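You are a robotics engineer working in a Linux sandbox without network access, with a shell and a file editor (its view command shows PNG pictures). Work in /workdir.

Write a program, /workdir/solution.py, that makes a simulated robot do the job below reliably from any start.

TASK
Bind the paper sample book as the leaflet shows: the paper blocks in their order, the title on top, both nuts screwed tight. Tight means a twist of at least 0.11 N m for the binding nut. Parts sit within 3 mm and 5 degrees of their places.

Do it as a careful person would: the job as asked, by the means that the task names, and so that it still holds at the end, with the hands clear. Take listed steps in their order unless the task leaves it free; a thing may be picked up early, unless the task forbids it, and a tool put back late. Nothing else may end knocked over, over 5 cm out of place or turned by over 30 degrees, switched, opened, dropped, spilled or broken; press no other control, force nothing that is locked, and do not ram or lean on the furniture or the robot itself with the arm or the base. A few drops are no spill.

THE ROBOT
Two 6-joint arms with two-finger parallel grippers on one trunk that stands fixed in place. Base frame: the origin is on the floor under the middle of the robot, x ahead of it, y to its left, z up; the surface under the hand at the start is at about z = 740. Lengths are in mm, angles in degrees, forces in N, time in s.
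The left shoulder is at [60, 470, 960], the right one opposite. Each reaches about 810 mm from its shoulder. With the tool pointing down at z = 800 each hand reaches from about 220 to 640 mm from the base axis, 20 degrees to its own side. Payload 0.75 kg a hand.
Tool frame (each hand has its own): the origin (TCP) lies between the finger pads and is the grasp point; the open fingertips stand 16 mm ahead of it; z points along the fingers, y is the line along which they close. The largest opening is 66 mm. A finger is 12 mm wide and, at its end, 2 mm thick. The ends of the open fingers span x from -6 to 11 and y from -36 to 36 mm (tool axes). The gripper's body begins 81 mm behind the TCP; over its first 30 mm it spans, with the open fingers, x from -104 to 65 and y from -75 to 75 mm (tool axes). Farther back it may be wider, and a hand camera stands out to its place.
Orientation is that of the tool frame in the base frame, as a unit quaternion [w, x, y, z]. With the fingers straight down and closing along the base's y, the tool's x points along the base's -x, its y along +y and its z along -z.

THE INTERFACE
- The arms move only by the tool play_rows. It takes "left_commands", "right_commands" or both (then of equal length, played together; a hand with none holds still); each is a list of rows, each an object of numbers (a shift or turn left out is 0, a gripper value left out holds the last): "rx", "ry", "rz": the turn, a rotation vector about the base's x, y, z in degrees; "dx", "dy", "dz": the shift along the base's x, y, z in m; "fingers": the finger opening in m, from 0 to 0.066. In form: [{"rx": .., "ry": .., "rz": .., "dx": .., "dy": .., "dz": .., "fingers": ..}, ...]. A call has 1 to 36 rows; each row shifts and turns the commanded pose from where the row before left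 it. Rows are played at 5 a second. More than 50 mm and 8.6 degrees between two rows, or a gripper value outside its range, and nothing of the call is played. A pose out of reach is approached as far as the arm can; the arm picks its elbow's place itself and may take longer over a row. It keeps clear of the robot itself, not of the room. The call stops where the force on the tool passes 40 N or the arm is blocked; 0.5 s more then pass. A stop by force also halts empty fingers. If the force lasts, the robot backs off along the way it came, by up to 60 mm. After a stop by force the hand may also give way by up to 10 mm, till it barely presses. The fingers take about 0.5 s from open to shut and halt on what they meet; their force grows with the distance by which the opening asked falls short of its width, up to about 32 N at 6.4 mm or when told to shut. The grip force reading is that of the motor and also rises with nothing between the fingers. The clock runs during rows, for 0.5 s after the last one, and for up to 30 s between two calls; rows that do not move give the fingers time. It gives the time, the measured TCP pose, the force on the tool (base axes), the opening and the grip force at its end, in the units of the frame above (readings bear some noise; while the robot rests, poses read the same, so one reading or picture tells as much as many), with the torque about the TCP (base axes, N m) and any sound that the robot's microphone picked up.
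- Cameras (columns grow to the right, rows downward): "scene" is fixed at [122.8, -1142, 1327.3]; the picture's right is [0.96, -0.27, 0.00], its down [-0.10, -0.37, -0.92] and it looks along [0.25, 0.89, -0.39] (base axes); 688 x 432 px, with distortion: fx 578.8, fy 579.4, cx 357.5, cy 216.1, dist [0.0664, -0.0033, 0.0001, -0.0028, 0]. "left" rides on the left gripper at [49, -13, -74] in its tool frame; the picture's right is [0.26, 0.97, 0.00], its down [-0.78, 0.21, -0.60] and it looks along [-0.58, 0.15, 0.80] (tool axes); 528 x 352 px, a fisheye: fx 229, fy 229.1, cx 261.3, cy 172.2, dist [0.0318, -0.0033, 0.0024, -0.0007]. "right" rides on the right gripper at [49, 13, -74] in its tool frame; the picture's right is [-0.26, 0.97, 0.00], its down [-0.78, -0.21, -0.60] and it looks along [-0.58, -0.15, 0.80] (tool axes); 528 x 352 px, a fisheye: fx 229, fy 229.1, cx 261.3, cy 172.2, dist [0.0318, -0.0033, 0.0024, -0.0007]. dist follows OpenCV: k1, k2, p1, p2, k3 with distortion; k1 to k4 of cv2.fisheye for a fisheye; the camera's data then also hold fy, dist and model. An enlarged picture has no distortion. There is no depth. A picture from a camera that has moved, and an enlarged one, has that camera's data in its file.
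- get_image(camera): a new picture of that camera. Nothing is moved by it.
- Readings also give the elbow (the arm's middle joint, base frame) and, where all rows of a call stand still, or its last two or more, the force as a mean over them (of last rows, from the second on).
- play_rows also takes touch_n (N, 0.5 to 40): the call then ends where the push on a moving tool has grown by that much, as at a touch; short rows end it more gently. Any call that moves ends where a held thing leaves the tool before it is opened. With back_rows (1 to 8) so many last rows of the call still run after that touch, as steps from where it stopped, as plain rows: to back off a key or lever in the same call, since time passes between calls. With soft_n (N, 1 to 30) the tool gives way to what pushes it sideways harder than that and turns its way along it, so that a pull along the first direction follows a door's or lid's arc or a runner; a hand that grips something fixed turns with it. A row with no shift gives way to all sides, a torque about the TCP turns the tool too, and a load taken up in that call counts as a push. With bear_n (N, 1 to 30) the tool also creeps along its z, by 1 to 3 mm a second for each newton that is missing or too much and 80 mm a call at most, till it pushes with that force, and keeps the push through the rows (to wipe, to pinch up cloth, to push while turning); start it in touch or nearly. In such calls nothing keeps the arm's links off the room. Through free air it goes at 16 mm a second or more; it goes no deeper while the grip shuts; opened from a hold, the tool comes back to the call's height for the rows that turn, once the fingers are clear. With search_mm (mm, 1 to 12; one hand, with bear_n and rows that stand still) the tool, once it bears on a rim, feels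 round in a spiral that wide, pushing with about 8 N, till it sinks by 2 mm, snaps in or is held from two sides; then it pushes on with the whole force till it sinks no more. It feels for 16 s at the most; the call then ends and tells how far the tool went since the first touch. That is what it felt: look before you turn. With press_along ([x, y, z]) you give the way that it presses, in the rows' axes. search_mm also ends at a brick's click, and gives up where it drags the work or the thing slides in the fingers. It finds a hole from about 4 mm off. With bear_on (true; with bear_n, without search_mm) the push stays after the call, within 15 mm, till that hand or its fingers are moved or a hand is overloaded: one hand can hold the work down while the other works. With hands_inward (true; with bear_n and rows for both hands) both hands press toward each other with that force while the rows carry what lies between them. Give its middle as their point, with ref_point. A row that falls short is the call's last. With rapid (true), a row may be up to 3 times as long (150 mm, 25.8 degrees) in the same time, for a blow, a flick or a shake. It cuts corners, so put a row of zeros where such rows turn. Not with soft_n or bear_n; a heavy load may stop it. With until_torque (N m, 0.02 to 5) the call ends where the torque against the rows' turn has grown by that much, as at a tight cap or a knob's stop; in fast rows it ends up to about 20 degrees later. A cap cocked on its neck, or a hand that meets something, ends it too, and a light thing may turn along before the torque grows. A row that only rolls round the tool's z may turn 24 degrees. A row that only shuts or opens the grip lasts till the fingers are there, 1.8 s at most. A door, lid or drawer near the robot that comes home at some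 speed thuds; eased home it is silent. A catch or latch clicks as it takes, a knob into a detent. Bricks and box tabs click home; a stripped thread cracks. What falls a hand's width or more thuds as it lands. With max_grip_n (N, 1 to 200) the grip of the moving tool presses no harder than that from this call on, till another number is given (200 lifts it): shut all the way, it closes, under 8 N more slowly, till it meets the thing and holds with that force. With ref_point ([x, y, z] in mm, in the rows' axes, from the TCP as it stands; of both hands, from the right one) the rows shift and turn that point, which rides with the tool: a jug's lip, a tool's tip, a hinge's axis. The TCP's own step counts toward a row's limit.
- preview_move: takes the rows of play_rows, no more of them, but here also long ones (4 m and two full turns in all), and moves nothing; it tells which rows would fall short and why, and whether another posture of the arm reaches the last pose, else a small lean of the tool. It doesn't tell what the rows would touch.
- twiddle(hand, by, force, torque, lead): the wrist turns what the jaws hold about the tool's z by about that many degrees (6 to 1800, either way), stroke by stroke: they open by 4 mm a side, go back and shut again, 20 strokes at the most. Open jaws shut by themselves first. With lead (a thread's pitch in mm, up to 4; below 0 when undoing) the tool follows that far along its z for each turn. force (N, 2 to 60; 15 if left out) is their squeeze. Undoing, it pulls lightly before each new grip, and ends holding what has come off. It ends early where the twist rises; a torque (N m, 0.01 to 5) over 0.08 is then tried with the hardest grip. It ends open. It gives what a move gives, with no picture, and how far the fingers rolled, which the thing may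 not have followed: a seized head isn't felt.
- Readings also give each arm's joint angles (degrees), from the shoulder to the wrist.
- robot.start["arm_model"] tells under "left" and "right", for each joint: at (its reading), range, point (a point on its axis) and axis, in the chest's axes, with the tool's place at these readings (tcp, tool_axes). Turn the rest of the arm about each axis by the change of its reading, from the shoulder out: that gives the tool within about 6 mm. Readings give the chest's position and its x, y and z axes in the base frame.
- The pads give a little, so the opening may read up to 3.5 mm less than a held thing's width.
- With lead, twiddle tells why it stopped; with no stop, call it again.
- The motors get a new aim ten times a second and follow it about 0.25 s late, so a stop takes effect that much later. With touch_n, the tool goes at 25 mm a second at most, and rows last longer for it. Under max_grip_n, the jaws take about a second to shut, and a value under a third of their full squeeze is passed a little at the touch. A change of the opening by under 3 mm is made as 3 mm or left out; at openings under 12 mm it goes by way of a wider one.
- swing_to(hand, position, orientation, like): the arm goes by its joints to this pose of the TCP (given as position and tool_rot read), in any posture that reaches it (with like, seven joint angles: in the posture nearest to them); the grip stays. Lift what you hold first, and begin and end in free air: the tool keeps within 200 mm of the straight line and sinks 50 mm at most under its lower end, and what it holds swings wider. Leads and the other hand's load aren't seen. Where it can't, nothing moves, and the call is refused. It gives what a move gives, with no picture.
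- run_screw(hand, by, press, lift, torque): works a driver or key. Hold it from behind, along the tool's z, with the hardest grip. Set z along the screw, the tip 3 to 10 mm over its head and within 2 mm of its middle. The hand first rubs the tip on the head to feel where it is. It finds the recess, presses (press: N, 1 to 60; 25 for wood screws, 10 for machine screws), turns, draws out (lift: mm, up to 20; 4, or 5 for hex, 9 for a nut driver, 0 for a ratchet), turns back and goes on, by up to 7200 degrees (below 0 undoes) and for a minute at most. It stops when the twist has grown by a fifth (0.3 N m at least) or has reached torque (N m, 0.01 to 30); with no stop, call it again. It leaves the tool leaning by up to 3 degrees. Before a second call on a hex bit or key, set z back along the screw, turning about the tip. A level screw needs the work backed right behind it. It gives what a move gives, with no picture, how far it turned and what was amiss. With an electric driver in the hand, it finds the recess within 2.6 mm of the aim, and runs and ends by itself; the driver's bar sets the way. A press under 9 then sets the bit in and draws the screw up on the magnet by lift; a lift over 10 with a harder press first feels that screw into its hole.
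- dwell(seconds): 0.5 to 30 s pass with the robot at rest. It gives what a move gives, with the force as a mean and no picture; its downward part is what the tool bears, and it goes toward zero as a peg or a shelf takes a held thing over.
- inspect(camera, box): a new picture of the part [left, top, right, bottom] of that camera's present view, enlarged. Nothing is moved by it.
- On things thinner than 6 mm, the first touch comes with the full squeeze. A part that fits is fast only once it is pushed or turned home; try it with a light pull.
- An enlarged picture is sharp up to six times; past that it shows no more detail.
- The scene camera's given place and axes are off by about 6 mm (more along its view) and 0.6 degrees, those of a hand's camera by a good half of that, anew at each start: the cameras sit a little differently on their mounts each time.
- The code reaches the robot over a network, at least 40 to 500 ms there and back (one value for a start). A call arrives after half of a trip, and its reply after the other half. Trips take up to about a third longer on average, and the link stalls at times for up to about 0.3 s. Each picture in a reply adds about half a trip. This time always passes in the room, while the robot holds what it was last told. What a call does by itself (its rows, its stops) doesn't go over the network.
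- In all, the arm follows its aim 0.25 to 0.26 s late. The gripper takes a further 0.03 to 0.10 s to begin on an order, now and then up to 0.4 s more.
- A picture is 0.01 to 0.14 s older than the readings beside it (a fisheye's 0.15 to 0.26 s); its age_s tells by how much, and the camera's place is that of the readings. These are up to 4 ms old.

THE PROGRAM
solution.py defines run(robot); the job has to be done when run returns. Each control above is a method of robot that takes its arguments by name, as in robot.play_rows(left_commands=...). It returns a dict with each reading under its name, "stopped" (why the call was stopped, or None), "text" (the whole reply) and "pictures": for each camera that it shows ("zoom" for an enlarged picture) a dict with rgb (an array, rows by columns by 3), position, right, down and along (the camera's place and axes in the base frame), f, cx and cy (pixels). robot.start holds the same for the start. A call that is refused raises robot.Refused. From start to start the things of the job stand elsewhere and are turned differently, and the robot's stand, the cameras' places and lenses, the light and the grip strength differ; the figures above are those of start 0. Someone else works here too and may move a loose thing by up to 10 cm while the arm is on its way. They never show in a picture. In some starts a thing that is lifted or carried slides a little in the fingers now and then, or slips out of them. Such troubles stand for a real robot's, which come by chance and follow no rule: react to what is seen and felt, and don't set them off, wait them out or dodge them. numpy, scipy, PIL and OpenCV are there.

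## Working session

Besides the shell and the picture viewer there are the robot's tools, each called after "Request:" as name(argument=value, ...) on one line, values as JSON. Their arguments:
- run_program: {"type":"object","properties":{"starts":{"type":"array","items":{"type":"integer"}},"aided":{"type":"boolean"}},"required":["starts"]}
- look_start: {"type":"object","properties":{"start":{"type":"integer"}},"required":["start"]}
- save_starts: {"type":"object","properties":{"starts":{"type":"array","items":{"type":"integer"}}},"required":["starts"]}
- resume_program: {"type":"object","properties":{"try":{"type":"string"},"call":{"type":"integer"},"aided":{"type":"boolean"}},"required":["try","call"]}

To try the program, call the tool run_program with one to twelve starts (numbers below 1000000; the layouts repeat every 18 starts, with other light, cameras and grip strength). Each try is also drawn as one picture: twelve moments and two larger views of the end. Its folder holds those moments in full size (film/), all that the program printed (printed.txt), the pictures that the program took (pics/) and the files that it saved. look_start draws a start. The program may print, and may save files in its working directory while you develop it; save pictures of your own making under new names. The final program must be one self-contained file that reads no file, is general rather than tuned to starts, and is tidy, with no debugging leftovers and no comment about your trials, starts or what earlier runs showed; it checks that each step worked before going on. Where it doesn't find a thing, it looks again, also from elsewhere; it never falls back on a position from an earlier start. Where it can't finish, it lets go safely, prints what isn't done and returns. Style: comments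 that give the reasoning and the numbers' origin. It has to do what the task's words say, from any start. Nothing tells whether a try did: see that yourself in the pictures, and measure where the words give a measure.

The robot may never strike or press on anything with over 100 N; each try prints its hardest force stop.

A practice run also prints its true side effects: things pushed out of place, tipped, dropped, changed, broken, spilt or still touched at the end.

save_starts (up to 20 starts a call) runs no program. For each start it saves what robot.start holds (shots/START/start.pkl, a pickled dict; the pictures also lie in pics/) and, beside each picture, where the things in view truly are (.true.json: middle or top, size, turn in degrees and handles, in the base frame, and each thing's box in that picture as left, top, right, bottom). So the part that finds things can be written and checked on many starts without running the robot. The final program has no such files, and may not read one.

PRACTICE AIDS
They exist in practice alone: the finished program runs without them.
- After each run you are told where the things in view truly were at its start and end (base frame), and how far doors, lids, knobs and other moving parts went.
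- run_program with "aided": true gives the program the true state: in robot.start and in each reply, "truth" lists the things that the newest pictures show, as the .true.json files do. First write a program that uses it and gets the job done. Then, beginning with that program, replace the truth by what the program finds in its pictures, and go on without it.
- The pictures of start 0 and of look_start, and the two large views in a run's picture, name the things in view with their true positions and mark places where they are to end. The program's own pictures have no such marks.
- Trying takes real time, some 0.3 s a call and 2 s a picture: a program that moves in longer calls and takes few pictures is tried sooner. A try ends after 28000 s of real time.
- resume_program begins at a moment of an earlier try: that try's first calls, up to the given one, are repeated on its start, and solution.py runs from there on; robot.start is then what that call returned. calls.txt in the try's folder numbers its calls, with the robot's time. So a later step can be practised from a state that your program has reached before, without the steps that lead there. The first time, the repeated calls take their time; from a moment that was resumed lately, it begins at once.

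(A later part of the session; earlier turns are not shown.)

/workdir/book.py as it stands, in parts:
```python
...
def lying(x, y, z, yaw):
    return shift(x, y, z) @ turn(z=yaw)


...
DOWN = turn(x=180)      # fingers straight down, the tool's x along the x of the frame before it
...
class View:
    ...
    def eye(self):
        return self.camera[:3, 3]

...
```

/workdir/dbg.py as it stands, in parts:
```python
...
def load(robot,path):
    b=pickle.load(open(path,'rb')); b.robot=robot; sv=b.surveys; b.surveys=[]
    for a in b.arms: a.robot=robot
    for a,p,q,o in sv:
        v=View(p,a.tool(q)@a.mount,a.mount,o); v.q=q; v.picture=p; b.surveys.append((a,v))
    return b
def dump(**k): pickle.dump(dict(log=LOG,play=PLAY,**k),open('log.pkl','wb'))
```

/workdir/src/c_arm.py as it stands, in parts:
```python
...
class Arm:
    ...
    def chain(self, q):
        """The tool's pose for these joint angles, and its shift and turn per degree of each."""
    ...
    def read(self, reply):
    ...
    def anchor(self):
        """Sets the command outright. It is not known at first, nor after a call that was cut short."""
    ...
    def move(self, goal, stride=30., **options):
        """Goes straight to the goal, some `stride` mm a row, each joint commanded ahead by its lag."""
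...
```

```bash
cd /workdir && cat src/a_geom.py src/b_view.py
```

```text
from functools import cached_property
from itertools import product

import cv2
import numpy as np
from scipy import ndimage
from scipy.optimize import least_squares
from scipy.spatial.transform import Rotation


class Trouble(Exception):
    """A step that cannot be done; its text says which."""


# ---------------------------------------------------------------- poses
# A pose is a 4x4 matrix. Lengths are in mm and angles in degrees throughout.

def pose(axes=np.eye(3), origin=(0, 0, 0)):
    T = np.eye(4)
    T[:3, :3], T[:3, 3] = axes, origin
    return T


def shift(x=0., y=0., z=0.):
    return pose(origin=(x, y, z))


def turn(x=0., y=0., z=0.):
    return pose(cv2.Rodrigues(np.radians([x, y, z]))[0])


def inv(T):
    return pose(T[:3, :3].T, -T[:3, :3].T @ T[:3, 3])


def carry(T, points):
    return np.asarray(points, float) @ T[:3, :3].T + T[:3, 3]


def from_vector(v):
    return pose(turn(*v[3:])[:3, :3], v[:3])


def to_vector(T):
    return np.r_[T[:3, 3], Rotation.from_matrix(T[:3, :3]).as_rotvec(degrees=True)]


def difference(goal, T):
    """Shift and turn, in the base axes, that take T to the goal."""
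    return to_vector(pose(goal[:3, :3] @ T[:3, :3].T, goal[:3, 3] - T[:3, 3]))


def lying(x, y, z, yaw):
    return shift(x, y, z) @ turn(z=yaw)


def yaw_of(T):
    return np.degrees(np.arctan2(T[1, 0], T[0, 0]))


def tilt_of(T):
    return np.degrees(np.arccos(min(1., abs(T[2, 2]))))


def wrap(angle):
    return (angle + 180) % 360 - 180


DOWN = turn(x=180)      # fingers straight down, the tool's x along the x of the frame before it


# ---------------------------------------------------------------- pictures

# Colours as log(red / green) and log(blue / green), which shading leaves alone: means over many
# pictures, some 0.3 apart where a camera's cast is about 0.07. Brass comes out as yellow.
COLOURS = {'purple': (.38, .31), 'blue': (-.28, .28), 'green': (-.44, -.45), 'white': (.04, -.04),
           'pink': (.5, .14), 'yellow': (.12, -.93), 'wood': (.25, -.38), 'table': (-.08, -.2),
           'shaded table': (-.11, -.07), 'room': (-.14, .13)}
COLOUR = {name: index + 1 for index, name in enumerate(COLOURS)}        # 0 stands for unseen

class View:
    """A picture from a hand camera, with that camera's pose as well as it is known."""

    def __init__(self, picture, camera, mount, opening):
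        self.rgb = picture['rgb']
        self.size = np.array(self.rgb.shape[1::-1])
        self.focal = np.array([picture['f'], picture.get('fy', picture['f'])])
        self.centre = np.array([picture['cx'], picture['cy']])
        self.fisheye = picture['dist'] if picture.get('model') == 'fisheye' else None
        self.camera = camera
        rgb = self.rgb.astype(np.float32)
        # The lens blurs in linear light, so edges are placed in that; they are picked out in
        # logarithms with most of the brightness taken off, where shadows hardly show.
        self.light = (rgb / 255) ** 2.2
        log = np.log(rgb + 8)
        self.tone = log - .8 * log.mean(2, keepdims=True)
        self.clear = np.zeros(self.rgb.shape[:2], np.uint8)
        self.clear[3:-3, 3:-3] = 1
        if self.fisheye is not None:        # its picture is a disc, of about 1.15 f
            rows, columns = np.indices(self.clear.shape)
            self.clear[np.hypot(columns - self.centre[0], rows - self.centre[1]) > 1.1 * self.focal[0]] = 0
        for side in (-1, 1):
            self.hide(camera @ inv(mount), FINGER_HULL * (1, side, 1) + (0, side * opening / 2, 0))

    @property
    def eye(self):
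        return self.camera[:3, 3]

    def hide(self, T, corners):
        """Leaves out what lies behind the convex body with these corners."""
        between = np.linspace(0, 1, 9)[:, None, None, None]
        points = carry(T, corners[:, None] * between + corners * (1 - between)).reshape(-1, 3)
        pixels = self.pixels(points[carry(inv(self.camera), points)[:, 2] > 5])
        cv2.fillConvexPoly(self.clear, cv2.convexHull(pixels.round().astype(np.int32)), 0)

    def pixels(self, points):
        p = carry(inv(self.camera), points)
        if self.fisheye is None:
            return p[..., :2] / np.maximum(p[..., 2:], 1) * self.focal + self.centre
        radius = np.hypot(p[..., 0], p[..., 1]) + 1e-9
        angle = np.arctan2(radius, p[..., 2])
        bent = np.minimum(angle, 1.5)
        bent = bent * (1 + sum(k * bent ** (2 * i + 2) for i, k in enumerate(self.fisheye)))
        return p[..., :2] * (bent / radius)[..., None] * self.focal + self.centre

    def sample(self, image, pixels, how=cv2.INTER_LINEAR):
        pixels = np.clip(pixels, -9, 9999).astype(np.float32)
        return cv2.remap(image, pixels[..., 0], pixels[..., 1], how)

    def shows(self, points):
        return self.sample(self.clear, self.pixels(points)[None])[0] > 0

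    @cached_property
    def colours(self):
        smooth = cv2.GaussianBlur(self.tone, (0, 0), 1)
        ratios = smooth[..., None, [0, 2]] - smooth[..., None, 1:2]
        nearest = ((ratios - np.float32(list(COLOURS.values()))) ** 2).sum(3).argmin(2)
        return (nearest + 1).astype(np.uint8) * self.clear

    def plan(self, z):
        """The plane at height z from above, a pixel a millimetre (columns x, rows y): its colours,
        its brightness, and the base x and y of the first pixel."""
        span = int(min(380, 1.5 * (self.eye[2] - z)))
        corner = self.eye[:2].round() - span
        x, y = np.meshgrid(corner[0] + np.arange(2 * span), corner[1] + np.arange(2 * span))
        pixels = self.pixels(np.dstack([x, y, np.full_like(x, z)]))
        return self.sample(self.colours, pixels, cv2.INTER_NEAREST), self.sample(self.rgb[..., 1], pixels), corner


# An outline is an array with a row for each point on an edge: the point, the edge's direction, and
# how far above it a second edge runs that may show instead (the top of a side seen at a slant).

def line(a, b, count, rise=0):
    a, b = np.array(a, float), np.array(b, float)
    along = (np.arange(count)[:, None] + .5) / count
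    return np.hstack([a + along * (b - a), np.tile([*(b - a) / np.linalg.norm(b - a), rise], (count, 1))])


def circle(centre, radius, count):
    angle = np.arange(count) * 2 * np.pi / count
    cos, sin, zero = np.cos(angle), np.sin(angle), np.zeros(count)
    return np.c_[centre + radius * np.c_[cos, sin, zero], -sin, cos, zero, zero]


def find_edges(view, T, outline, reach):
    """For each point of the outline, the edge within about `reach` pixels across it: its place,
    the direction across, and how many pixels off it is (infinite if there is none)."""
    points = carry(T, outline[:, :3])
    pixels = view.pixels(points)
    along = view.pixels(points + .1 * outline[:, 3:6] @ T[:3, :3].T) - pixels
    along /= np.linalg.norm(along, axis=1, keepdims=True) + 1e-12
    across = along[:, ::-1] * (-1, 1)
    steps = np.arange(-reach - 3, reach + 3.1, .5)
    path = pixels[:, None] + steps[:, None] * across[:, None]
    fine = reach <= 3
    profile = np.mean([view.sample(view.light if fine else view.tone, path + side * along[:, None])
                       for side in (-1.5, 0, 1.5)], 0)
    slope = 2 * np.linalg.norm(ndimage.gaussian_filter1d(profile, 1.5, axis=1, order=1), axis=2)
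    if fine:
        slope /= 4 * profile.mean((1, 2))[:, None] + .01       # as a contrast, like the other
    peak = np.zeros_like(slope, bool)
    peak[:, 3:-3] = (slope[:, 3:-3] >= slope[:, 2:-4]) & (slope[:, 3:-3] > slope[:, 4:-2])
    best = np.clip(np.argmax(slope * peak * np.exp(-.5 * (steps / reach) ** 2), 1), 1, len(steps) - 2)
    rows = np.arange(len(best))
    before, at, after = (slope[rows, best + k] for k in (-1, 0, 1))
    offset = steps[best] + .25 * (before - after) / np.minimum(before - 2 * at + after, -1e-9)
    found = peak[rows, best] & (at > .02) & view.shows(points)      # grain alone gives about 0.01
    return pixels + offset[:, None] * across, across, np.where(found, abs(offset), np.inf)


class Fit:
    """The pose at which an outline best matches the edges in some views.

    `outline(eye)` gives it as seen from that place in its own frame. `spread` tells how far the
    pose may be from the guess, along and about the guess's own axes; `slack` how many mm the
    outline may lie off in the picture. `share` is the part of its visible points that met an edge.
    """

    def __init__(self, view, guess, outline, spread, slack):
        scale = view.focal[0] / np.linalg.norm(carry(guess, outline(carry(inv(guess), view.eye))[:, :3].mean(0)) - view.eye)
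        reaches = np.geomspace(max(4., slack * scale), 3.5, 4).tolist() + [3, 2]
        state, prior = np.zeros(6), 1 / np.array(spread, float) ** 2
        for reach in reaches:
            T = guess @ from_vector(state)
            edges = outline(carry(inv(T), view.eye))
            places, across, off = find_edges(view, T, edges, reach)
            if reach <= 3 and edges[:, 6].any():
                upper = edges.copy()
                upper[:, 2] += edges[:, 6]
                other = find_edges(view, T, upper, reach)
                nearer = other[2] < off
                for ours, theirs in zip((edges, places, across, off), (upper, *other)):
                    ours[nearer] = theirs[nearer]
            found = np.isfinite(off)
            points, places, across = edges[found, :3], places[found], across[found]

            def misses(s):
                return ((view.pixels(carry(guess @ from_vector(s), points)) - places) * across).sum(1)
            for step in range(4):
                miss = misses(state)
                slopes = np.array([misses(state + .01 * e) - miss for e in np.eye(6)]).T / .01
                # Neighbouring points err alike, so each counts as if it were good to reach / 2.
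                weight = (2 / reach) ** 2 / (1 + (5 * miss / reach) ** 2) ** min(step + 1, 2)
                normal = slopes.T @ (slopes * weight[:, None]) + np.diag(prior)
                state = state - np.linalg.solve(normal, slopes.T @ (weight * miss) + prior * state)
        self.pose, self.covariance, self.view = guess @ from_vector(state), np.linalg.inv(normal), view
        self.outline = edges
        self.visible = view.shows(carry(self.pose, edges[:, :3]))
        self.matched = found.copy()
        self.matched[found] = abs(misses(state)) < max(1.2, .55 * scale)     # edges are bevelled
        self.share = self.matched.sum() / max(1, self.visible.sum())
```

```bash
cd /workdir && cat src/c_arm.py
```

```text
# ---------------------------------------------------------------- the arms

JOINTS = [0, 1, 3, 4, 5, 6]     # of the seven listed, the third does not move
REACH = 600.                    # shoulder to wrist; 606 would be the arm stretched straight
HAND_LENGTH = 200.              # wrist to TCP
OPEN = 66.
TIP_Z = 16.                     # the fingertips' edge in the tool frame ...
PAD_X = 3.7                     # ... and its middle: it runs from x = -1.3 to 8.7
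# One finger with a margin round it, y counted outward from its inner face.
FINGER_HULL = np.array([(-3, -1, 17), (10.5, -1, 17), (-3, 3, 17), (10.5, 3, 17),
                        (-34, 6, -66), (22, 6, -66), (-34, 62, -66), (22, 62, -66)], float)


def finger_outline(opening):
    """The tip edge and the straight back edge of both fingers (triangulated from pictures)."""
    y = opening / 2 - .1
    one = np.vstack([line((.7, y, TIP_Z), (5.7, y, TIP_Z), 12), line((-2, y + .2, 14), (-9.22, y + 2.24, -6), 20)])
    return np.vstack([one, one * (1, -1, 1, 1, -1, 1, 1)])


def given_camera(picture):
    axes = np.array([picture['right'], picture['down'], picture['along']]).T
    return pose(Rotation.from_matrix(axes).as_matrix(), picture['position'])


class Arm:
    """One arm with its camera. Its poses are true ones: the readings with the calibration applied."""

    def __init__(self, robot, side):
        self.robot, self.side, self.sign = robot, side, 1 if side == 'left' else -1
        model, chest = robot.start['arm_model'][side], np.array(robot.start['chest position'])
        self.zero = np.array(model['at'])[JOINTS]
        self.pivots = np.array(model['point'])[JOINTS] + chest
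        self.axes = np.array(model['axis'])[JOINTS]
        self.axes /= np.linalg.norm(self.axes, axis=1, keepdims=True)
        self.limits = np.array(model['range'])[JOINTS]
        self.flange = pose(Rotation.from_matrix(np.array(model['tool_axes']).T).as_matrix(), model['tcp'] + chest)
        self.shoulder = self.pivots[1]
        self.offset, self.flex = np.zeros(6), np.zeros(6)      # what the motors' readings leave out
        self.lag_change = np.zeros((2, 6))
        self.command = None                                    # joint angles of the commanded pose
        self.ways = np.full(6, np.nan)                         # which way each was last nudged
        self.read(robot.start)
        self.lens = robot.start['pictures'][side]
        self.given_mount = inv(self.chain(self.q)[0]) @ given_camera(self.lens)
        self.mount, self.mount_covariance = self.given_mount, None

    # -- geometry

    def chain(self, q):
        """The tool's pose for these joint angles, and its shift and turn per degree of each."""
        T, axes, pivots = np.eye(4), [], []
        for axis, pivot, angle in zip(self.axes, self.pivots, q - self.zero):
            axes.append(T[:3, :3] @ axis)
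            pivots.append(T[:3, :3] @ pivot + T[:3, 3])
            joint = turn(*axis * angle)
            joint[:3, 3] = pivot - joint[:3, :3] @ pivot
            T = T @ joint
        T = T @ self.flange
        return T, np.vstack([np.radians(np.cross(axes, T[:3, 3] - pivots)).T, np.transpose(axes)])

    def lever(self, q):
        """The lever of the hand's weight about each joint, as a part of its usual length."""
        T, slopes = self.chain(q)
        sink = np.degrees(slopes[2]) + np.cross(slopes[3:].T, -HAND_LENGTH / 2 * T[:3, 2])[:, 2]
        return -sink / (400, 400, 250, 50, 50, 400)

    def tool(self, q=None):
        q = self.q if q is None else q
        return self.chain(q + self.offset + self.flex * self.lever(q))[0]

    def solve(self, T, q):
        for _ in range(40):
            now, slopes = self.chain(q)
            step = np.linalg.lstsq(slopes, difference(T, now), rcond=None)[0]
            q = q + step * min(1, 15 / (abs(step).max() + 1e-9))
            if abs(step).max() < 1e-3:
                break
        return q

    def stretch(self, T):
        return np.linalg.norm(T[:3, 3] - HAND_LENGTH * T[:3, 2] - self.shoulder)

    def joints_for(self, T, near=None):
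        """The readings at which the tool is truly at T (elbow up); None if it cannot get there."""
        if not 170 < self.stretch(T) <= REACH + 2:
            return None
        if near is None:
            x, y = T[:2, 3] - self.shoulder[:2]
            swing = -self.sign * np.degrees(np.arctan2(y, x))
            near = np.array([swing, 20, 85, 0, 75, wrap(swing + self.sign * (yaw_of(T) - 180))])
        q = self.solve(T, near)
        q = q - self.offset - self.flex * self.lever(q)
        q[5] = wrap(q[5])
        return q if ((q > self.limits[:, 0] + 3) & (q < self.limits[:, 1] - 3)).all() else None

    def can_reach(self, *poses):
        return all(self.joints_for(T) is not None for T in poses)

    # -- readings

    def read(self, reply):
        self.reply = reply
        self.opening = reply[self.side + '_grip_width']
        # The angles come rounded to 0.1 degrees, a millimetre at the tool; the pose refines them.
        q = np.array(reply[self.side + '_joint angles'])[JOINTS]
        w, x, y, z = reply[self.side + '_tool_rot']
        T, slopes = self.chain(q)
        miss = difference(pose(Rotation.from_quat([x, y, z, w]).as_matrix(), reply[self.side + '_position']), T)
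        weight = np.array([.5, .5, .5, 1, 1, 1])
        self.q = q + np.linalg.lstsq(np.vstack([slopes * weight[:, None], np.eye(6)]),
                                     np.r_[miss * weight, np.zeros(6)], rcond=None)[0]
        return reply

    def preview(self):
        """A stand-in for the picture that the camera would take now, to tell where things would show."""
        return View(self.lens, self.tool() @ self.mount, self.mount, self.opening)

    def look(self, points=None, margin=12):
        """A new picture: the whole view, or an enlargement round these points."""
        if points is None:
            picture = self.robot.get_image(camera=self.side)['pictures'][self.side]
        else:
            whole = self.preview()
            pixels = np.clip(whole.pixels(points), 0, whole.size)
            low, high = np.maximum(pixels.min(0) - margin, 0), np.minimum(pixels.max(0) + margin, whole.size)
            picture = self.robot.inspect(camera=self.side, box=[int(v) for v in (*low, *high)])['pictures']['zoom']
        self.q = self.solve(given_camera(picture) @ inv(self.given_mount), self.q)      # the arm creeps
        view = View(picture, self.tool() @ self.mount, self.mount, self.opening)
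        view.q, view.picture = self.q, picture
        return view

    def calibrate_mount(self):
        """Finds where the camera truly sits (up to 7 mm from its given place) from the open fingers."""
        view = self.look(carry(self.tool(), finger_outline(OPEN)[:, :3]), 30)
        view.clear[:] = 1
        outline = finger_outline(self.opening)
        fit = max((Fit(view, self.tool() @ shift(*start), lambda eye: outline, (9, 9, 9, .3, .3, .3), 3)
                   for start in product((-4, 0, 4), repeat=3)), key=lambda fit: fit.share)
        if fit.share > .9:
            self.mount, self.mount_covariance = inv(fit.pose) @ view.camera, fit.covariance
        return fit.share > .9

    def calibrate(self, sightings):
        """Fits the joints' offsets so that the parts lie level, at their heights, and at the same
        place in every view. Each sighting is a part and its Fit."""
        def weight(covariance, shift_error, turn_error):
            floor = np.diag(np.repeat([shift_error, turn_error], 3) ** 2)
            return np.linalg.cholesky(np.linalg.inv(covariance + floor)).T
        weights = [weight(fit.covariance, .4, .2) for part, fit in sightings]      # the joints' play
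        parts, mount = {part: fit.pose for part, fit in sightings}, self.mount
        prior = np.diag(1 / np.r_[.01, [2.5] * 5, [.5] * 6, [1] * 6, [50, 50, 1, 10] * len(parts)])
        prior[12:18, 12:18] = weight(self.mount_covariance, .1, .01)

        def misses(values):
            self.offset, self.flex, self.mount = values[:6], values[6:12], inv(from_vector(values[12:18])) @ mount
            for (part, T), (x, y, z, yaw) in zip(parts.items(), values[18:].reshape(-1, 4)):
                part.pose = lying(T[0, 3] + x, T[1, 3] + y, part.floor + z, yaw_of(T) + yaw)
            return np.concatenate([prior @ values] + [
                w @ to_vector(inv(part.pose) @ self.tool(fit.view.q) @ self.mount @ inv(fit.view.camera) @ fit.pose)
                for (part, fit), w in zip(sightings, weights)])
        values = np.zeros(len(prior))
        for scale in (10, 2):       # a part that someone moved between two views must not count
            values = least_squares(misses, values, loss='cauchy', f_scale=scale, max_nfev=15).x
        return misses(values)[len(prior):].reshape(-1, 6)

    # -- moving

    def lag(self):
        """How far each joint stays off its command after moving up (first row) or down (second).
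        Friction and sag, measured on moves both ways; the shoulder's grows with the arm's stretch."""
        sag = 1.5 * self.lever(self.q)[1]
        return np.array([[-.13, .3, 0, -.2, -.22, -.2], [.1, sag, .95, .2, .2, .17]]) + self.lag_change

    def anchor(self):
        """Sets the command outright. It is not known at first, nor after a call that was cut short."""
        command = self.q - self.lag().mean(0)
        T = self.chain(command)[0]
        x, y, z, w = Rotation.from_matrix(T[:3, :3]).as_quat()
        self.read(self.robot.swing_to(hand=self.side, position=T[:3, 3].tolist(), orientation=[w, x, y, z],
                                      like=self.reply[self.side + '_joint angles']))
        self.command, self.anchored = command, True

    def play(self, commands, rest=1, **options):
        """Plays commands given as joint angles. Returns why the call was cut short, or None."""
        poses = [self.chain(q)[0] for q in [self.command, *commands]]
        steps = [difference(b, a) / (1000, 1000, 1000, 1, 1, 1) for a, b in zip(poses, poses[1:])]
        rows = [dict(zip(('dx', 'dy', 'dz', 'rx', 'ry', 'rz'), step.tolist())) for step in steps]
        rows += [{'dz': 0.}] * rest
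        self.ways = np.full(6, np.nan)
        for first in range(0, len(rows), 36):
            reply = self.read(self.robot.play_rows(**{self.side + '_commands': rows[first:first + 36]}, **options))
            if reply['stopped']:
                self.command, self.anchored = self.q - self.lag().mean(0), False
                return reply['stopped']
        self.command = commands[-1]

    def move(self, goal, stride=30., **options):
        """Goes straight to the goal, some `stride` mm a row, each joint commanded ahead by its lag."""
        end = self.joints_for(goal)
        if end is None:
            raise Trouble(f'the {self.side} arm cannot reach {goal[:3, 3].round()}')
        begin, here = self.q, self.tool()[:3, 3]
        travel = end - begin
        roll = abs(travel[5] - travel[0]) + abs(travel[3:5]).max() / 2 + abs(travel[[1, 2, 4]].sum())
        count = int(np.ceil(1.3 * max(np.linalg.norm(goal[:3, 3] - here) / stride, roll / 5, .5)))
        shares = np.linspace(0, 1, count + 1)
        shares -= .3 * np.sin(2 * np.pi * shares) / (2 * np.pi)       # eases in and out
        path = [begin]
        for share in shares[1:-1]:
            q = begin + share * travel
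            between = self.joints_for(pose(self.tool(q)[:3, :3], here + share * (goal[:3, 3] - here)), q)
            path.append(q if between is None else between)
        path.append(end)
        up, down = self.lag()
        ways = np.clip(np.diff(path, axis=0) / np.diff(shares)[:, None] / .15, -1, 1)
        stopped = self.play([q - (up + down) / 2 - way * (up - down) / 2 for q, way in zip(path[1:], ways)], **options)
        return stopped

    def fingers(self, opening, **options):
        self.read(self.robot.play_rows(**{self.side + '_commands': [{'fingers': opening / 1000}]}, **options))

    def miss(self, goal):
        """What the fingertips lack of the goal: x, y, z and yaw."""
        tip = shift(PAD_X, 0, TIP_Z)
        return difference(goal @ tip, self.tool() @ tip)[[0, 1, 2, 5]]

    def nudge(self, miss):
        """A small step, made by the wrist and, for height alone, the shoulder. The other joints stick
        for a degree and more, so they are commanded to the middle of that play and stay put."""
        joints, parts = ([1, 3, 4, 5], [0, 1, 2, 3]) if miss[2] else ([3, 4, 5], [0, 1, 3])
        step = np.zeros(6)
        step[joints] = np.linalg.solve(self.chain(self.q)[1][[0, 1, 2, 5]][np.ix_(parts, joints)], miss[parts])
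        up, down = self.lag()
        ways = np.sign(step) * (abs(step) > .04)
        command = self.q + step - (up + down) / 2 - ways * (up - down) / 2
        # A joint that goes on as it last went has taken up its play already.
        command = np.where(ways == self.ways, self.command + step, command)
        stopped = self.play([command])
        self.ways = ways
        return stopped

    def settle(self, goal, tolerance=.5):
        """Brings the fingertips within the tolerance of the goal, sideways."""
        for attempt in range(8):
            miss = self.miss(goal) * (1, 1, 0, 1)
            if np.linalg.norm(miss * (1, 1, 0, .7)) < tolerance:      # a degree is 0.7 mm at the holes
                return True
            if self.nudge(miss):
                break
        return False
```

```bash
cd /workdir && cat src/d_parts.py src/e_bench.py; cat dbg.py dev.py build.py
```

```text
# ---------------------------------------------------------------- the parts
# A flat part's frame: origin in the middle of its underside, x along it, y toward its holes.
# Sizes are as measured in enlarged pictures.

TABLE = 740.
RISER = 756.            # the loose parts start on risers this high
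HOLES = np.array([(40., 18.), (-40., 18.)])
HOLE_RADIUS, POST_RADIUS, POST_TOP = 3.4, 2.9, 56.2
NUT_RADIUS, NUT_HEIGHT, NUT_BORE = 10., 10., 3.


class Part:
    """A cover or a block of paper, and where it was last seen."""

    def __init__(self, name, colour, length, width, thickness, floor=RISER):
        self.name, self.colour, self.floor = name, colour, floor
        self.half, self.thickness, self.top = np.array([length, width]) / 2, thickness, thickness
        self.titled = name == 'front cover'     # its white label tells it from the back cover
        self.pose = None

    def corners(self):
        return np.array([(x * self.half[0], y * self.half[1], z) for x, y, z in product((-1, 1), (-1, 1), (0, self.top))])

    def border(self, eye):
        """Where its colour ends: at the lower edge of a side that faces the eye, else at the upper."""
        edges = []
        for axis, sign in product((0, 1), (-1, 1)):
            rise = self.thickness if eye[axis] * sign > self.half[axis] else 0
            a, b = np.r_[self.half - 2, self.top - rise], np.r_[2 - self.half, self.top - rise]
            a[axis] = b[axis] = sign * self.half[axis]
            edges.append(line(a, b, 36 if axis else 18, rise))
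        return np.vstack(edges)

    def outline(self, eye):
        return np.vstack([self.border(eye)] + [circle((*hole, self.top), HOLE_RADIUS, 20) for hole in HOLES])

    def matches(self, blob):
        """Whether a patch of its colour may be this part, or some of it."""
        if self.colour == 'white' and blob.contrast < 1.15:     # the table, too, is grey in some lights
            return False
        if self.colour == 'purple' and (blob.white > .1) != self.titled:
            return False
        return blob.area > (4000 if blob.whole else 900) and blob.length < 190 and blob.width < 125


def post_outline(eye, hole, foot):
    """Both flanks of a post from height `foot` up, as far as the chamfer at its tip."""
    away = np.array(eye[:2]) - hole
    bearing, spread = np.arctan2(away[1], away[0]), np.arccos(min(1, POST_RADIUS / np.linalg.norm(away)))
    flanks = [hole + POST_RADIUS * np.array([np.cos(a), np.sin(a)]) for a in (bearing - spread, bearing + spread)]
    return np.vstack([line((*p, foot + 2), (*p, POST_TOP - 2), 14) for p in flanks])


class Book(Part):
    """The back cover with its posts, known by the topmost of the layers threaded on them."""

    def __init__(self):
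        super().__init__('book', 'purple', 127, 60, 3, TABLE)
        self.layers = 0

    def add(self, part):
        self.layers += 1
        self.top += part.thickness
        self.colour, self.titled, self.half, self.thickness = part.colour, part.titled, part.half, part.thickness

    def corners(self):
        return np.vstack([super().corners(), np.c_[HOLES, [POST_TOP] * 2]])

    def outline(self, eye):
        return np.vstack([self.border(eye)] + [post_outline(eye, hole, self.top) for hole in HOLES]
                         + [circle((*hole, POST_TOP), 2, 12) for hole in HOLES])


class Blob:
    """A patch of one colour in a plan: its enclosing rectangle and what lies in and round it."""

    def __init__(self, contour, plan, brightness, corner):
        centre, sides, angle = cv2.minAreaRect(contour)
        self.centre, self.length, self.width = corner + centre, max(sides), min(sides)
        self.yaw = angle if sides[0] >= sides[1] else angle + 90
        x, y, w, h = cv2.boundingRect(contour)
        near, bright = (np.pad(image, 14)[y:y + h + 28, x:x + w + 28] for image in (plan, brightness))
        outside = np.ones_like(near)
        cv2.fillConvexPoly(outside, cv2.convexHull(contour) - (x - 14, y - 14), 0)
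        distance = cv2.distanceTransform(outside, cv2.DIST_L2, 3)
        self.area = int((outside == 0).sum())
        self.white = (near[outside == 0] == COLOUR['white']).mean()
        self.whole = (near[distance < 3] == 0).mean() < .01
        around = (distance > 4) & (distance < 14) & (near > 0)
        # Real things lie on wood or table; the leaflet's drawings are surrounded by white.
        ground = [COLOUR[c] for c in ('wood', 'table', 'shaded table')]
        self.grounded = np.isin(near[around], ground).sum() / max(1, around.sum())
        self.contrast = bright[outside == 0].mean() * around.sum() / max(1, bright[around].sum())


def find_blobs(view, colour, z):
    plan, brightness, corner = view.plan(z)
    mask = cv2.morphologyEx((plan == COLOUR[colour]).astype(np.uint8), cv2.MORPH_OPEN, np.ones((4, 4)))
    contours = cv2.findContours(mask, cv2.RETR_EXTERNAL, cv2.CHAIN_APPROX_SIMPLE)[0]
    return [Blob(contour, plan, brightness, corner) for contour in contours if cv2.contourArea(contour) > 60]


def spot(view, part):
    """The patches that may be this part, the likeliest first."""
    blobs = find_blobs(view, part.colour, part.floor + part.top)
    return sorted((b for b in blobs if b.grounded > .55 and part.matches(b)), key=lambda b: -b.area * b.grounded)


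def measure(view, part, blob, level):
    """The part's pose from its patch, or None. `level`: how many degrees it may seem to lean."""
    top = np.r_[blob.centre, part.floor + part.top]
    guesses = [top]
    if blob.whole:      # the patch's length tells its distance, should it not lie where it did
        guesses.append(view.eye + (top - view.eye) * 2 * part.half[0] / blob.length)
    for x, y, z in guesses:
        fits = [Fit(view, lying(x, y, z - part.top, blob.yaw + flip), part.outline,
                    (8, 8, 8, level, level, 5), 5) for flip in (0, 180)]
        best = max(fits, key=lambda fit: fit.matched.sum())
        if best.share > .82 and best.visible.mean() > .6:
            return best


# ---------------------------------------------------------------- finding things

TRAVEL = 835.       # fingertips this high clear the posts, with a part in the hand too
SURVEY = 275.       # a camera this high over a thing keeps the hand clear of the leaflet
STATIONS = [(400, 300), (530, 300), (400, 60), (280, 300), (620, 330), (530, 60), (280, 60), (450, 500)]


class Bench:
    """Both arms and what they know of the table."""

    def __init__(self, robot):
        self.robot = robot
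        self.arms = [Arm(robot, side) for side in ('left', 'right')]
        self.busy = None
        self.book = Book()
        # In the order of the leaflet's steps.
        self.layers = [Part(colour + ' block', colour, 124.8, 57.8, 8)
                       for colour in ('blue', 'green', 'yellow', 'pink', 'white')]
        self.layers.append(Part('front cover', 'purple', 127, 60, 3))
        self.surveys = []
        for arm in self.arms:
            self.note(arm, arm.preview())

    def note(self, arm, view):
        view.q = arm.q
        self.surveys.append((arm, view))
        return view

    def nearest_arm(self, point):
        return min(self.arms, key=lambda arm: np.linalg.norm(arm.shoulder[:2] - point[:2]))

    def park(self, arm):
        self.travel(arm, lying(280, 400 * arm.sign, 950, 180) @ DOWN)

    def go(self, arm, goal, **options):
        """Takes this arm to the goal, once the other one is out of its way."""
        if self.busy not in (None, arm):
            self.park(self.busy)
        self.busy = arm
        return self.travel(arm, goal, **options)

    def travel(self, arm, goal, height=TRAVEL):
        """Up, across and down: the fingertips cross at this height at least."""
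        here = arm.tool()
        stops = [goal]
        if np.linalg.norm(goal[:2, 3] - here[:2, 3]) > 10 or abs(difference(goal, here)[3:]).max() > 10:
            rises = [height - carry(T, (0, 0, TIP_Z))[2] for T in (here, goal)]
            stops = [self.leaned(arm, shift(z=rise) @ T) for T, rise in zip((here, goal), rises) if rise > 3] + stops
        for stop in stops:
            stopped = arm.move(stop)
            if stopped:
                return stopped

    @staticmethod
    def leaned(arm, T, pivot=None, most=45):
        """The pose, leaned toward the shoulder about the pivot as far as it takes to reach it."""
        pivot = T[:3, 3] if pivot is None else pivot
        x, y = (pivot - arm.shoulder)[:2] / np.linalg.norm((pivot - arm.shoulder)[:2])
        for angle in range(0, most + 1, 1):
            goal = shift(*pivot) @ turn(y * angle, -x * angle) @ shift(*-pivot) @ T
            if arm.stretch(goal) < REACH - 3:
                break
        return goal

    def overlook(self, arm, point, distance, yaw=None):
        """The pose from which the camera sees the point from that far, in the part of the picture
        that the fingers leave free: 10 degrees off the tool's z."""
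        if yaw is None:
            yaw = np.degrees(np.arctan2(*(arm.shoulder - point)[1::-1]))
        aim = arm.mount[:3, 3] + distance * np.array([-.18, 0, 1])
        return self.leaned(arm, lying(*point, yaw) @ DOWN @ shift(*-aim), np.array(point, float))

    def survey(self, arm, x, y):
        goal = self.overlook(arm, np.array([x, y, RISER]), SURVEY)
        if arm.can_reach(goal):
            self.go(arm, goal)
            return self.note(arm, arm.look())

    def search(self, thing, recognise, since=0):
        """Looks over the table till `recognise(view)` gives a result; it also gives the places that
        deserve a closer look. Pictures from number `since` on are tried first."""
        views, leads, followed = [view for arm, view in self.surveys[since:]], [], []
        if thing.pose is not None:
            leads.append(thing.pose[:2, 3])
        stations = [np.array([x, y * arm.sign]) for arm in sorted(self.arms, key=lambda a: a is not self.busy)
                    for x, y in STATIONS]
        while views or leads or stations:
            if views:
                result, places = recognise(views.pop())
                if result is not None:
                    return result
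                leads += [p for p in places if p[0] > 150 and np.linalg.norm(p - self.nearest_arm(p).shoulder[:2]) < 780]
                continue
            place = leads.pop(0) if leads else stations.pop(0)
            if all(np.linalg.norm(place - done) > 30 for done in followed):
                followed.append(place)
                view = self.survey(self.nearest_arm(place), *place)
                views += [view] if view else []
        raise Trouble(f'the {thing.name} is nowhere to be seen')

    def find(self, part, since=0, level=4):
        def recognise(view):
            blobs = spot(view, part)[:2]
            fits = [measure(view, part, blob, level) for blob in blobs]
            fits = [fit for fit in fits if fit and fit.share > .88 and fit.visible.mean() > .8]
            return fits[0].pose if fits else None, [blob.centre for blob in blobs]
        part.pose = self.search(part, recognise, since)

    def sight(self, arm, part, level=1):
        """Measures the part in an enlarged picture from where the hand is. None if it isn't there."""
        view = arm.look(carry(part.pose, part.corners() * (1.2, 1.5, 1)))
        for blob in spot(view, part)[:2]:
            fit = measure(view, part, blob, level)
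            if fit:
                part.pose = fit.pose
                return fit

    def calibrate(self, arm):
        """The readings are degrees off the true angles; the parts near this arm serve as its target."""
        parts = sorted(self.layers, key=lambda part: np.linalg.norm(part.pose[:3, 3] - arm.shoulder))[:3]
        parts.sort(key=lambda part: part.pose[0, 3])
        # Three rolls of the hand, and the same parts from places well apart.
        visits = [(parts[0], 190, 180), (parts[2], 190, 180), (parts[2], 245, -90), (parts[0], 245, -90), (parts[1], 245, 90)]
        sightings = []
        for target, distance, yaw in visits:
            self.go(arm, self.overlook(arm, target.pose[:3, 3], distance, yaw * arm.sign))
            if arm.mount_covariance is None:
                arm.calibrate_mount()
            for part in parts:
                if part is target or arm.preview().shows(carry(part.pose, part.corners() * (.8, .8, 1))).mean() > .7:
                    fit = self.sight(arm, part, 5)
                    sightings += [(part, fit)] if fit else []
        if len(sightings) < 5 or arm.mount_covariance is None:
            raise Trouble(f'the {arm.side} camera cannot be calibrated')
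        misses = arm.calibrate(sightings)
        for owner, view in self.surveys:
            view.camera = owner.tool(view.q) @ owner.mount
        return misses
import pickle,sys,importlib
sys.path.insert(0,'/workdir')
import book; importlib.reload(book)
from book import *
np.set_printoptions(precision=2,suppress=True,linewidth=200)
LOG=[]
_look=Arm.look
def look(self,*a,**k):
    v=_look(self,*a,**k)
    LOG.append(dict(side=self.side,q=v.q,pic=v.picture,opening=self.opening,camera=v.camera,mount=self.mount,tag=TAG[0],t=self.reply['t'])); return v
TAG=['']
Arm.look=look
PLAY=[]
_play=Arm.play
def play(self,c,*a,**k):
    q0=self.q.copy(); r=_play(self,c,*a,**k)
    PLAY.append(dict(side=self.side,q0=q0,q=self.q.copy(),qc=c[-1].copy(),n=len(c),tag=TAG[0],stopped=r,F=self.reply[self.side+'_wrist_force'],M=self.reply[self.side+'_wrist_torque'],t=self.reply['t'])); return r
Arm.play=play
def save(b,name):
    rs=(b.robot,b.surveys); b.robot=None; sv=[(a,v.picture if hasattr(v,'picture') else a.lens,v.q,66) for a,v in b.surveys]; b.surveys=sv
    for a in b.arms: a.robot=None
    ex={k:b.__dict__.pop(k) for k in('mount_fit','sightings') if k in b.__dict__}
    pickle.dump(b,open(name+'.pkl','wb'))
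    b.robot,b.surveys=rs
    for a in b.arms: a.robot=b.robot
def load(robot,path):
    b=pickle.load(open(path,'rb')); b.robot=robot; sv=b.surveys; b.surveys=[]
    for a in b.arms: a.robot=robot
    for a,p,q,o in sv:
        v=View(p,a.tool(q)@a.mount,a.mount,o); v.q=q; v.picture=p; b.surveys.append((a,v))
    return b
def dump(**k): pickle.dump(dict(log=LOG,play=PLAY,**k),open('log.pkl','wb'))
import pickle,json,sys,time
sys.path.insert(0,'/workdir')
from plot import grid,plot
from book import *
np.set_printoptions(precision=2,suppress=True,linewidth=200)
class Fake:
    def __init__(s,st): s.start=st
def truth(s):
    d={}
    for c in ('left','right','scene'):
        e={}
        for t in json.load(open(f'/workdir/shots/{s%18}/pics/000_{c}.true.json'))['things']: e.setdefault(t['name'],[]).append(t)
        for k in e:
            if len(e[k])>len(d.get(k,[])): d[k]=e[k]
    return d
def view_of(a,l):
    v=View(l['pic'],a.tool(l['q'])@a.mount,a.mount,l['opening']); v.q=l['q']; return v
def draw(v,pts=(),k=1,cols=((0,0,255),(0,255,0),(255,0,0)),mask=False):
    im=v.rgb[:,:,::-1].copy()
    if mask: im[v.clear==0]=im[v.clear==0]//2+np.uint8([60,0,0])
    im=cv2.resize(im,None,fx=k,fy=k,interpolation=cv2.INTER_CUBIC)
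    for P,c in zip(pts,cols):
        if len(P):
            for u in v.pixels(P):
                if abs(u).max()<5000: cv2.circle(im,tuple(int(x) for x in (u+.5)*k),1,c,-1)
    return im
def drawfit(f,k=1):
    P=carry(f.pose,f.outline[:,:3]); return draw(f.view,[P[~f.matched&f.visible],P[f.matched],P[~f.visible]],k)
def sheet(ims,n,size=400):
    out=[]
    for i in ims:
        k=size/max(i.shape[:2]); i=cv2.resize(i,None,fx=k,fy=k,interpolation=cv2.INTER_AREA); out.append(np.pad(i,((0,size-i.shape[0]),(0,size-i.shape[1]),(0,0))))
    cv2.imwrite('/workdir/view/a.png',grid(out,n))
def V(l):
    v=View(l['pic'],l['camera'],l['mount'],l['opening']); v.q=l['q']; return v
import glob,sys
src=''.join(open(f).read() for f in sorted(glob.glob('/workdir/src/[a-z]_*.py')))
open('/workdir/book.py','w').write(src)
```

```bash
cd /workdir && ls runs | tail -8 && cat solution.py && ls runs/015* && ls -t *.py | head -4 && cat d10.py && cat plot.py
```

```text
010_start11
010_start4
011_start11
011_start4
012_start4
013_start4
014_start4
015_start4
import sys; sys.path.insert(0,'/workdir')
from dbg import *
def run(robot):
  X=[]
  try:
    b=load(robot,'/workdir/runs/011_start4/cal.pkl'); L,R=b.arms
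    for a in b.arms: a.read(robot.start)
    def rec(tag,r):
        R.read(r); X.append(dict(tag=tag,q=R.q.copy(),qc=R.command.copy(),F=r['right_wrist_force'],M=r['right_wrist_torque'],t=r['t'],text=r['text']))
    for name,P in(('near',(330,-120,860)),('far',(372,12,860))):
        R.move(lying(*P,90)@DOWN); R.anchor(); rec(name+'anchor',R.reply)
        for i in range(4): rec(name+'zero',robot.play_rows(right_commands=[{'dz':0.}]*2))
        for i in range(16): rec(name+'tiny',robot.play_rows(right_commands=[{'dz':1e-5*(-1)**i}]))
        for i in range(12): rec(name+'tiny0',robot.play_rows(right_commands=[{'dz':1e-5*(-1)**i},{'dz':0.}]))
        for i in range(12): rec(name+'mm',robot.play_rows(right_commands=[{'dz':1e-3*(-1)**i},{'dz':0.}]))
        for i in range(12): rec(name+'roll',robot.play_rows(right_commands=[{'rz':1.*(-1)**i},{'dz':0.}]))
        for i in range(8): rec(name+'long',robot.play_rows(right_commands=[{'dz':1e-3},{'dz':-1e-3}]*4+[{'dz':0.}]*4))
        for i in range(8): R.anchor(); rec(name+'anch',R.reply)
    print(robot.preview_move(right_commands=[{'dz':1e-3}])['text'][:600])
  finally: dump(X=X)
calls.txt
film
film.png
log.pkl
printed.txt
solution.py
d10.py
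solution.py
d9.py
book.py
from dev import *
import glob
X=pickle.load(open(sorted(glob.glob('runs/*/log.pkl'))[-1],'rb'))['X']
R=pickle.load(open('runs/011_start4/cal.pkl','rb')).arms[1]
np.set_printoptions(formatter={'float':lambda x:'%5.2f'%x})
import itertools
for tag,g in itertools.groupby(X,key=lambda x:x['tag']):
    g=list(g); lag=np.array([x['q']-x['qc'] for x in g]); 
    tau=np.array([np.degrees(R.chain(x['q'])[1][:3]).T@x['F']/1000+R.chain(x['q'])[1][3:].T@x['M'] for x in g])
    print(tag,'sd dq',np.diff(lag,axis=0).std(0) if len(g)>1 else '','tau sd',tau.std(0))
    if tag[-4:] in('iny0','armm','roll'): print('    j4',lag[:,4]); print('    j2',lag[:,2]); print('    t2',tau[:,2])
import numpy as np, cv2
def plot(series,w=450,h=300,title='',equal=False):
    im=np.full((h,w,3),255,np.uint8)
    X=np.concatenate([np.asarray(s[0],float) for s in series]);Y=np.concatenate([np.asarray(s[1],float) for s in series])
    x0,x1,y0,y1=X.min(),X.max()+1e-9,Y.min(),Y.max()+1e-9
    cols=[(0,0,220),(0,150,0),(220,0,0),(0,150,220),(200,0,200),(100,100,100),(200,200,0)]
    f=lambda x,y:(int(45+(x-x0)/(x1-x0)*(w-55)),int(h-20-(y-y0)/(y1-y0)*(h-40)))
    if y0<0<y1: cv2.line(im,f(x0,0),f(x1,0),(200,200,200))
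    for k,s in enumerate(series):
        P=[f(x,y) for x,y in zip(s[0],s[1])]
        if len(s)<3:
            for a,b in zip(P,P[1:]): cv2.line(im,a,b,cols[k%7],1,cv2.LINE_AA)
        for a in P: cv2.circle(im,a,2,cols[k%7],-1)
    T=lambda t,p:cv2.putText(im,t,p,cv2.FONT_HERSHEY_SIMPLEX,0.4,(0,0,0),1,cv2.LINE_AA)
    T(title,(60,12));T(f'{y1:.2f}',(2,24));T(f'{y0:.2f}',(2,h-20));T(f'{x0:.2f}',(40,h-5));T(f'{x1:.2f}',(w-50,h-5))
    return im
def grid(ims,n):
    h=max(i.shape[0] for i in ims);w=max(i.shape[1] for i in ims)
    G=np.zeros((h*((len(ims)+n-1)//n),w*n,3),np.uint8)
    for k,i in enumerate(ims): G[h*(k//n):h*(k//n)+i.shape[0],w*(k%n):w*(k%n)+i.shape[1]]=i
    return G
```

```bash
cd /workdir && OMP_NUM_THREADS=1 timeout 100 python d10.py; cat runs/015_start4/printed.txt | head -20; OMP_NUM_THREADS=1 timeout 20 python -c "
import pickle
X=pickle.load(open('runs/015_start4/log.pkl','rb'))['X']
print(X[-20]['text'])"
```

```text
nearanchor sd dq  tau sd [ 0.00  0.00  0.00  0.00  0.00  0.00]
nearzero sd dq [ 0.02  0.00  0.01  0.03  0.01  0.02] tau sd [ 0.15  0.17  0.09  0.07  0.03  0.02]
neartiny sd dq [ 0.00  0.01  0.01  0.01  0.02  0.00] tau sd [ 0.14  0.21  0.19  0.07  0.08  0.02]
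neartiny0 sd dq [ 0.01  0.01  0.01  0.00  0.02  0.00] tau sd [ 0.29  0.26  0.22  0.12  0.07  0.02]
    j4 [-0.21 -0.21 -0.19 -0.19 -0.19 -0.24 -0.24 -0.24 -0.24 -0.24 -0.28 -0.27]
    j2 [ 0.54  0.54  0.55  0.55  0.55  0.58  0.58  0.57  0.57  0.57  0.59  0.59]
    t2 [-0.21 -0.26  0.10 -0.04 -0.45  0.24 -0.17  0.03  0.19 -0.25 -0.40 -0.29]
nearmm sd dq [ 0.01  0.01  0.02  0.01  0.02  0.01] tau sd [ 0.26  0.14  0.26  0.11  0.17  0.02]
    j4 [-0.27 -0.27 -0.27 -0.30 -0.26 -0.26 -0.27 -0.23 -0.23 -0.23 -0.23 -0.23]
    j2 [ 0.59  0.59  0.59  0.62  0.58  0.57  0.58  0.55  0.53  0.53  0.51  0.51]
    t2 [-0.17 -0.33 -0.31 -0.11  0.38  0.13  0.26  0.06  0.45  0.12  0.10 -0.36]
nearroll sd dq [ 0.01  0.01  0.02  0.04  0.04  0.65] tau sd [ 0.21  0.23  0.28  0.09  0.13  0.03]
    j4 [-0.22 -0.22 -0.20 -0.22 -0.17 -0.21 -0.20 -0.21 -0.20 -0.21 -0.10 -0.10]
    j2 [ 0.51  0.51  0.53  0.53  0.51  0.54  0.54  0.54  0.56  0.56  0.54  0.54]
    t2 [-0.05 -0.18  0.24  0.42 -0.05 -0.47 -0.10 -0.11 -0.19 -0.28  0.56  0.11]
nearlong sd dq [ 0.02  0.01  0.03  0.02  0.02  0.04] tau sd [ 0.24  0.16  0.35  0.10  0.22  0.02]
nearanch sd dq [ 0.02  0.02  0.02  0.01  0.21  0.01] tau sd [ 0.30  0.20  0.21  0.12  0.09  0.02]
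faranchor sd dq  tau sd [ 0.00  0.00  0.00  0.00  0.00  0.00]
farzero sd dq [ 0.00  0.00  0.00  0.00  0.00  0.00] tau sd [ 0.09  0.18  0.06  0.02  0.12  0.02]
fartiny sd dq [ 0.00  0.01  0.01  0.01  0.01  0.00] tau sd [ 0.28  0.25  0.21  0.09  0.14  0.03]
fartiny0 sd dq [ 0.00  0.01  0.02  0.00  0.01  0.00] tau sd [ 0.29  0.24  0.31  0.11  0.29  0.02]
    j4 [ 0.27  0.27  0.27  0.28  0.28  0.28  0.28  0.27  0.28  0.25  0.25  0.25]
    j2 [ 0.06  0.06  0.06  0.06  0.06  0.06  0.06  0.06  0.08  0.14  0.14  0.14]
    t2 [-0.40 -0.11  0.04 -0.13 -0.11 -0.17 -0.67 -0.58 -0.78 -1.01 -0.58 -0.58]
farmm sd dq [ 0.01  0.01  0.09  0.04  0.04  0.02] tau sd [ 0.42  0.62  0.71  0.15  0.45  0.02]
    j4 [ 0.35  0.35  0.35  0.37  0.38  0.38  0.36  0.41  0.40  0.39  0.38  0.28]
    j2 [ 0.12  0.12  0.11  0.05  0.05  0.04  0.07 -0.20 -0.21 -0.15 -0.12 -0.03]
    t2 [ 1.11  0.62  0.04 -0.32  0.67  0.29 -0.13  1.06 -0.37 -0.85 -0.51 -1.21]
farroll sd dq [ 0.01  0.01  0.16  0.08  0.16  0.60] tau sd [ 0.22  0.64  0.92  0.08  0.64  0.02]
    j4 [-0.15 -0.19 -0.21 -0.24 -0.22 -0.15  0.08 -0.14 -0.10 -0.18  0.23  0.12]
    j2 [ 0.35  0.59  0.61  0.76  0.75  0.71  0.66  0.64  0.64  0.66  0.22  0.22]
    t2 [-1.34 -0.05 -0.77 -1.07  0.22  0.73  0.94 -1.21  1.12 -0.85  1.25 -0.64]
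farlong sd dq [ 0.01  0.02  0.15  0.02  0.08  0.04] tau sd [ 0.22  0.57  0.75  0.06  0.49  0.02]
faranch sd dq [ 0.01  0.01  0.01  0.01  0.00  0.01] tau sd [ 0.20  0.38  0.27  0.07  0.17  0.03]
every row is in reach
t: 242.6
left_position: [272.9, 396.0, 951.4]
left_tool_rot: [-0.001, 0.017, 1.0, -0.017]
left_wrist_force: [0.0, 0.0, -1.0]
left_wrist_torque: [-0.01, 0.01, -0.02]
left_grip_width: 65.9
left_gripper_force: 0.1
left_joint angles: [17.4, -21.7, 0.0, 133.1, 2.2, 68.1, 14.6]
left_elbow: [6.9, 486.9, 1261.1]
right_position: [356.8, 13.0, 858.0]
right_tool_rot: [-0.033, 0.709, 0.704, -0.022]
right_wrist_force: [-2.4, -2.3, -1.5]
right_wrist_torque: [0.06, -0.07, -0.01]
right_grip_width: 65.9
right_gripper_force: 0.1
right_joint angles: [56.9, 52.6, 0.0, 44.7, 4.2, 84.3, 146.9]
right_elbow: [210.0, -240.1, 1094.9]
right joints allow a turn about the tool's z of: [20.0, -320.0]
chest position: [-0.1, 0.0, 959.9]
chest axes: [[1.0, 0.0, 0.0], [0.0, 1.0, 0.0], [0.0, 0.0, 1.0]]
```

```bash
cd /workdir && cat > solution.py <<'EOF'
import sys; sys.path.insert(0,'/workdir')
from dbg import *
def run(robot):
  X=[]
  try:
    b=load(robot,'/workdir/runs/011_start4/cal.pkl'); L,R=b.arms
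    for a in b.arms: a.read(robot.start)
    def rec(tag,r):
        R.read(r); X.append(dict(tag=tag,q=R.q.copy(),qc=R.command.copy(),F=r['right_wrist_force'],M=r['right_wrist_torque'],t=r['t'],text=r['text']))
    def swing(q):
        T=R.chain(q)[0]; x,y,z,w=Rotation.from_matrix(T[:3,:3]).as_quat()
        R.command=q
        return robot.swing_to(hand='right',position=T[:3,3].tolist(),orientation=[w,x,y,z],like=R.reply['right_joint angles'])
    for name,T in(('far',lying(372,12,860,90)@DOWN),):
        R.move(T); R.anchor(); rec(name+'anchor',R.reply)
        for s in (.03,.1,.3,1,3):
            R.anchor()
            for i in range(14): rec(name+str(s),robot.play_rows(right_commands=[{'dz':s*1e-3},{'dz':-s*1e-3},{'dz':0.}]))
        R.anchor()
        for i in range(14): rec(name+'slow',robot.play_rows(right_commands=[{'dz':1e-4}]*10+[{'dz':-1e-4}]*10))
        R.anchor()
        for i in range(14): rec(name+'tail',robot.play_rows(right_commands=[{'dz':1e-3},{'dz':-1e-3}]+[{'dz':2e-5},{'dz':-2e-5}]*5))
        R.anchor(); q0=R.command.copy()
        for i in range(14):
            swing(q0+(0,.15,0,0,0,0)); rec(name+'swing',swing(q0))
        for j in (3,4,1):
          R.anchor(); q0=R.command.copy()
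          for k in list(range(1,11))+list(range(9,-11,-1)):
            rec(name+'stair%d'%j,swing(q0+np.eye(6)[j]*k*.15))
  finally: dump(X=X)
EOF
cat > d10.py <<'EOF'
from dev import *
import glob
X=pickle.load(open(sorted(glob.glob('runs/*/log.pkl'))[-1],'rb'))['X']
R=pickle.load(open('runs/011_start4/cal.pkl','rb')).arms[1]
np.set_printoptions(formatter={'float':lambda x:'%5.2f'%x})
import itertools
for tag,g in itertools.groupby(X,key=lambda x:x['tag']):
    g=list(g); lag=np.array([x['q']-x['qc'] for x in g]); q=np.array([x['q'] for x in g])
    tau=np.array([np.degrees(R.chain(x['q'])[1][:3]).T@x['F']/1000+R.chain(x['q'])[1][3:].T@x['M'] for x in g])
    print(tag,'sd dq',np.diff(q,axis=0).std(0) if len(g)>1 else '','tau sd',tau.std(0),'dt %.1f'%((g[-1]['t']-g[0]['t'])/max(1,len(g)-1)))
    if 'stair' in tag:
        j=int(tag[-1]); print('   q',q[:,j]-q[0,j]); print('   tau',tau[:,j])
EOF
```

```text
(no output)
```

Request:
resume_program(try="011_start4", call=51)

```text
start 4: the program ran to its end; ended at 404 s after 230 calls; force stops 0; side effects: none; picture: runs/016_start4/film.png
truly, at the start (base frame, mm): back cover middle [412.0, 30.0, 768.0], turned -102.0 degrees; blue paper block middle [399.0, -279.0, 760.0], turned -90.0 degrees; green paper block middle [305.0, 299.0, 760.0], turned -84.0 degrees; yellow paper block middle [494.0, 320.0, 760.0], turned -87.0 degrees; pink paper block middle [304.0, -281.0, 760.0], turned -90.0 degrees; white paper block middle [399.0, 309.0, 760.0], turned -84.0 degrees; front cover middle [494.0, -277.0, 757.0], turned -92.0 degrees; binding nut middle [479.0, 193.0, 753.0], turned 4.0 degrees; binding nut middle [330.0, -154.0, 753.0], turned 28.0 degrees; cover board middle [389.0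, -269.0, 748.0], turned -89.0 degrees; paper board middle [390.0, 298.0, 748.0], turned -84.0 degrees; sample book leaflet middle [701.0, -46.0, 873.0], turned -82.0 degrees
truly, at the end (base frame, mm): back cover middle [412.0, 30.0, 768.0], turned -102.0 degrees; blue paper block middle [399.0, -279.0, 760.0], turned -90.0 degrees; green paper block middle [305.0, 299.0, 760.0], turned -84.0 degrees; yellow paper block middle [494.0, 320.0, 760.0], turned -87.0 degrees; pink paper block middle [304.0, -281.0, 760.0], turned -90.0 degrees; white paper block middle [399.0, 309.0, 760.0], turned -84.0 degrees; front cover middle [494.0, -277.0, 757.0], turned -92.0 degrees; binding nut middle [479.0, 193.0, 753.0], turned 4.0 degrees; binding nut middle [330.0, -154.0, 753.0], turned 28.0 degrees; paper board middle [390.0, 298.0, 748.0], turned -84.0 degrees; cover board middle [389.0, -269.0, 748.0], turned -89.0 degrees; sample book leaflet middle [701.0, -46.0, 873.0], turned -82.0 degrees
```

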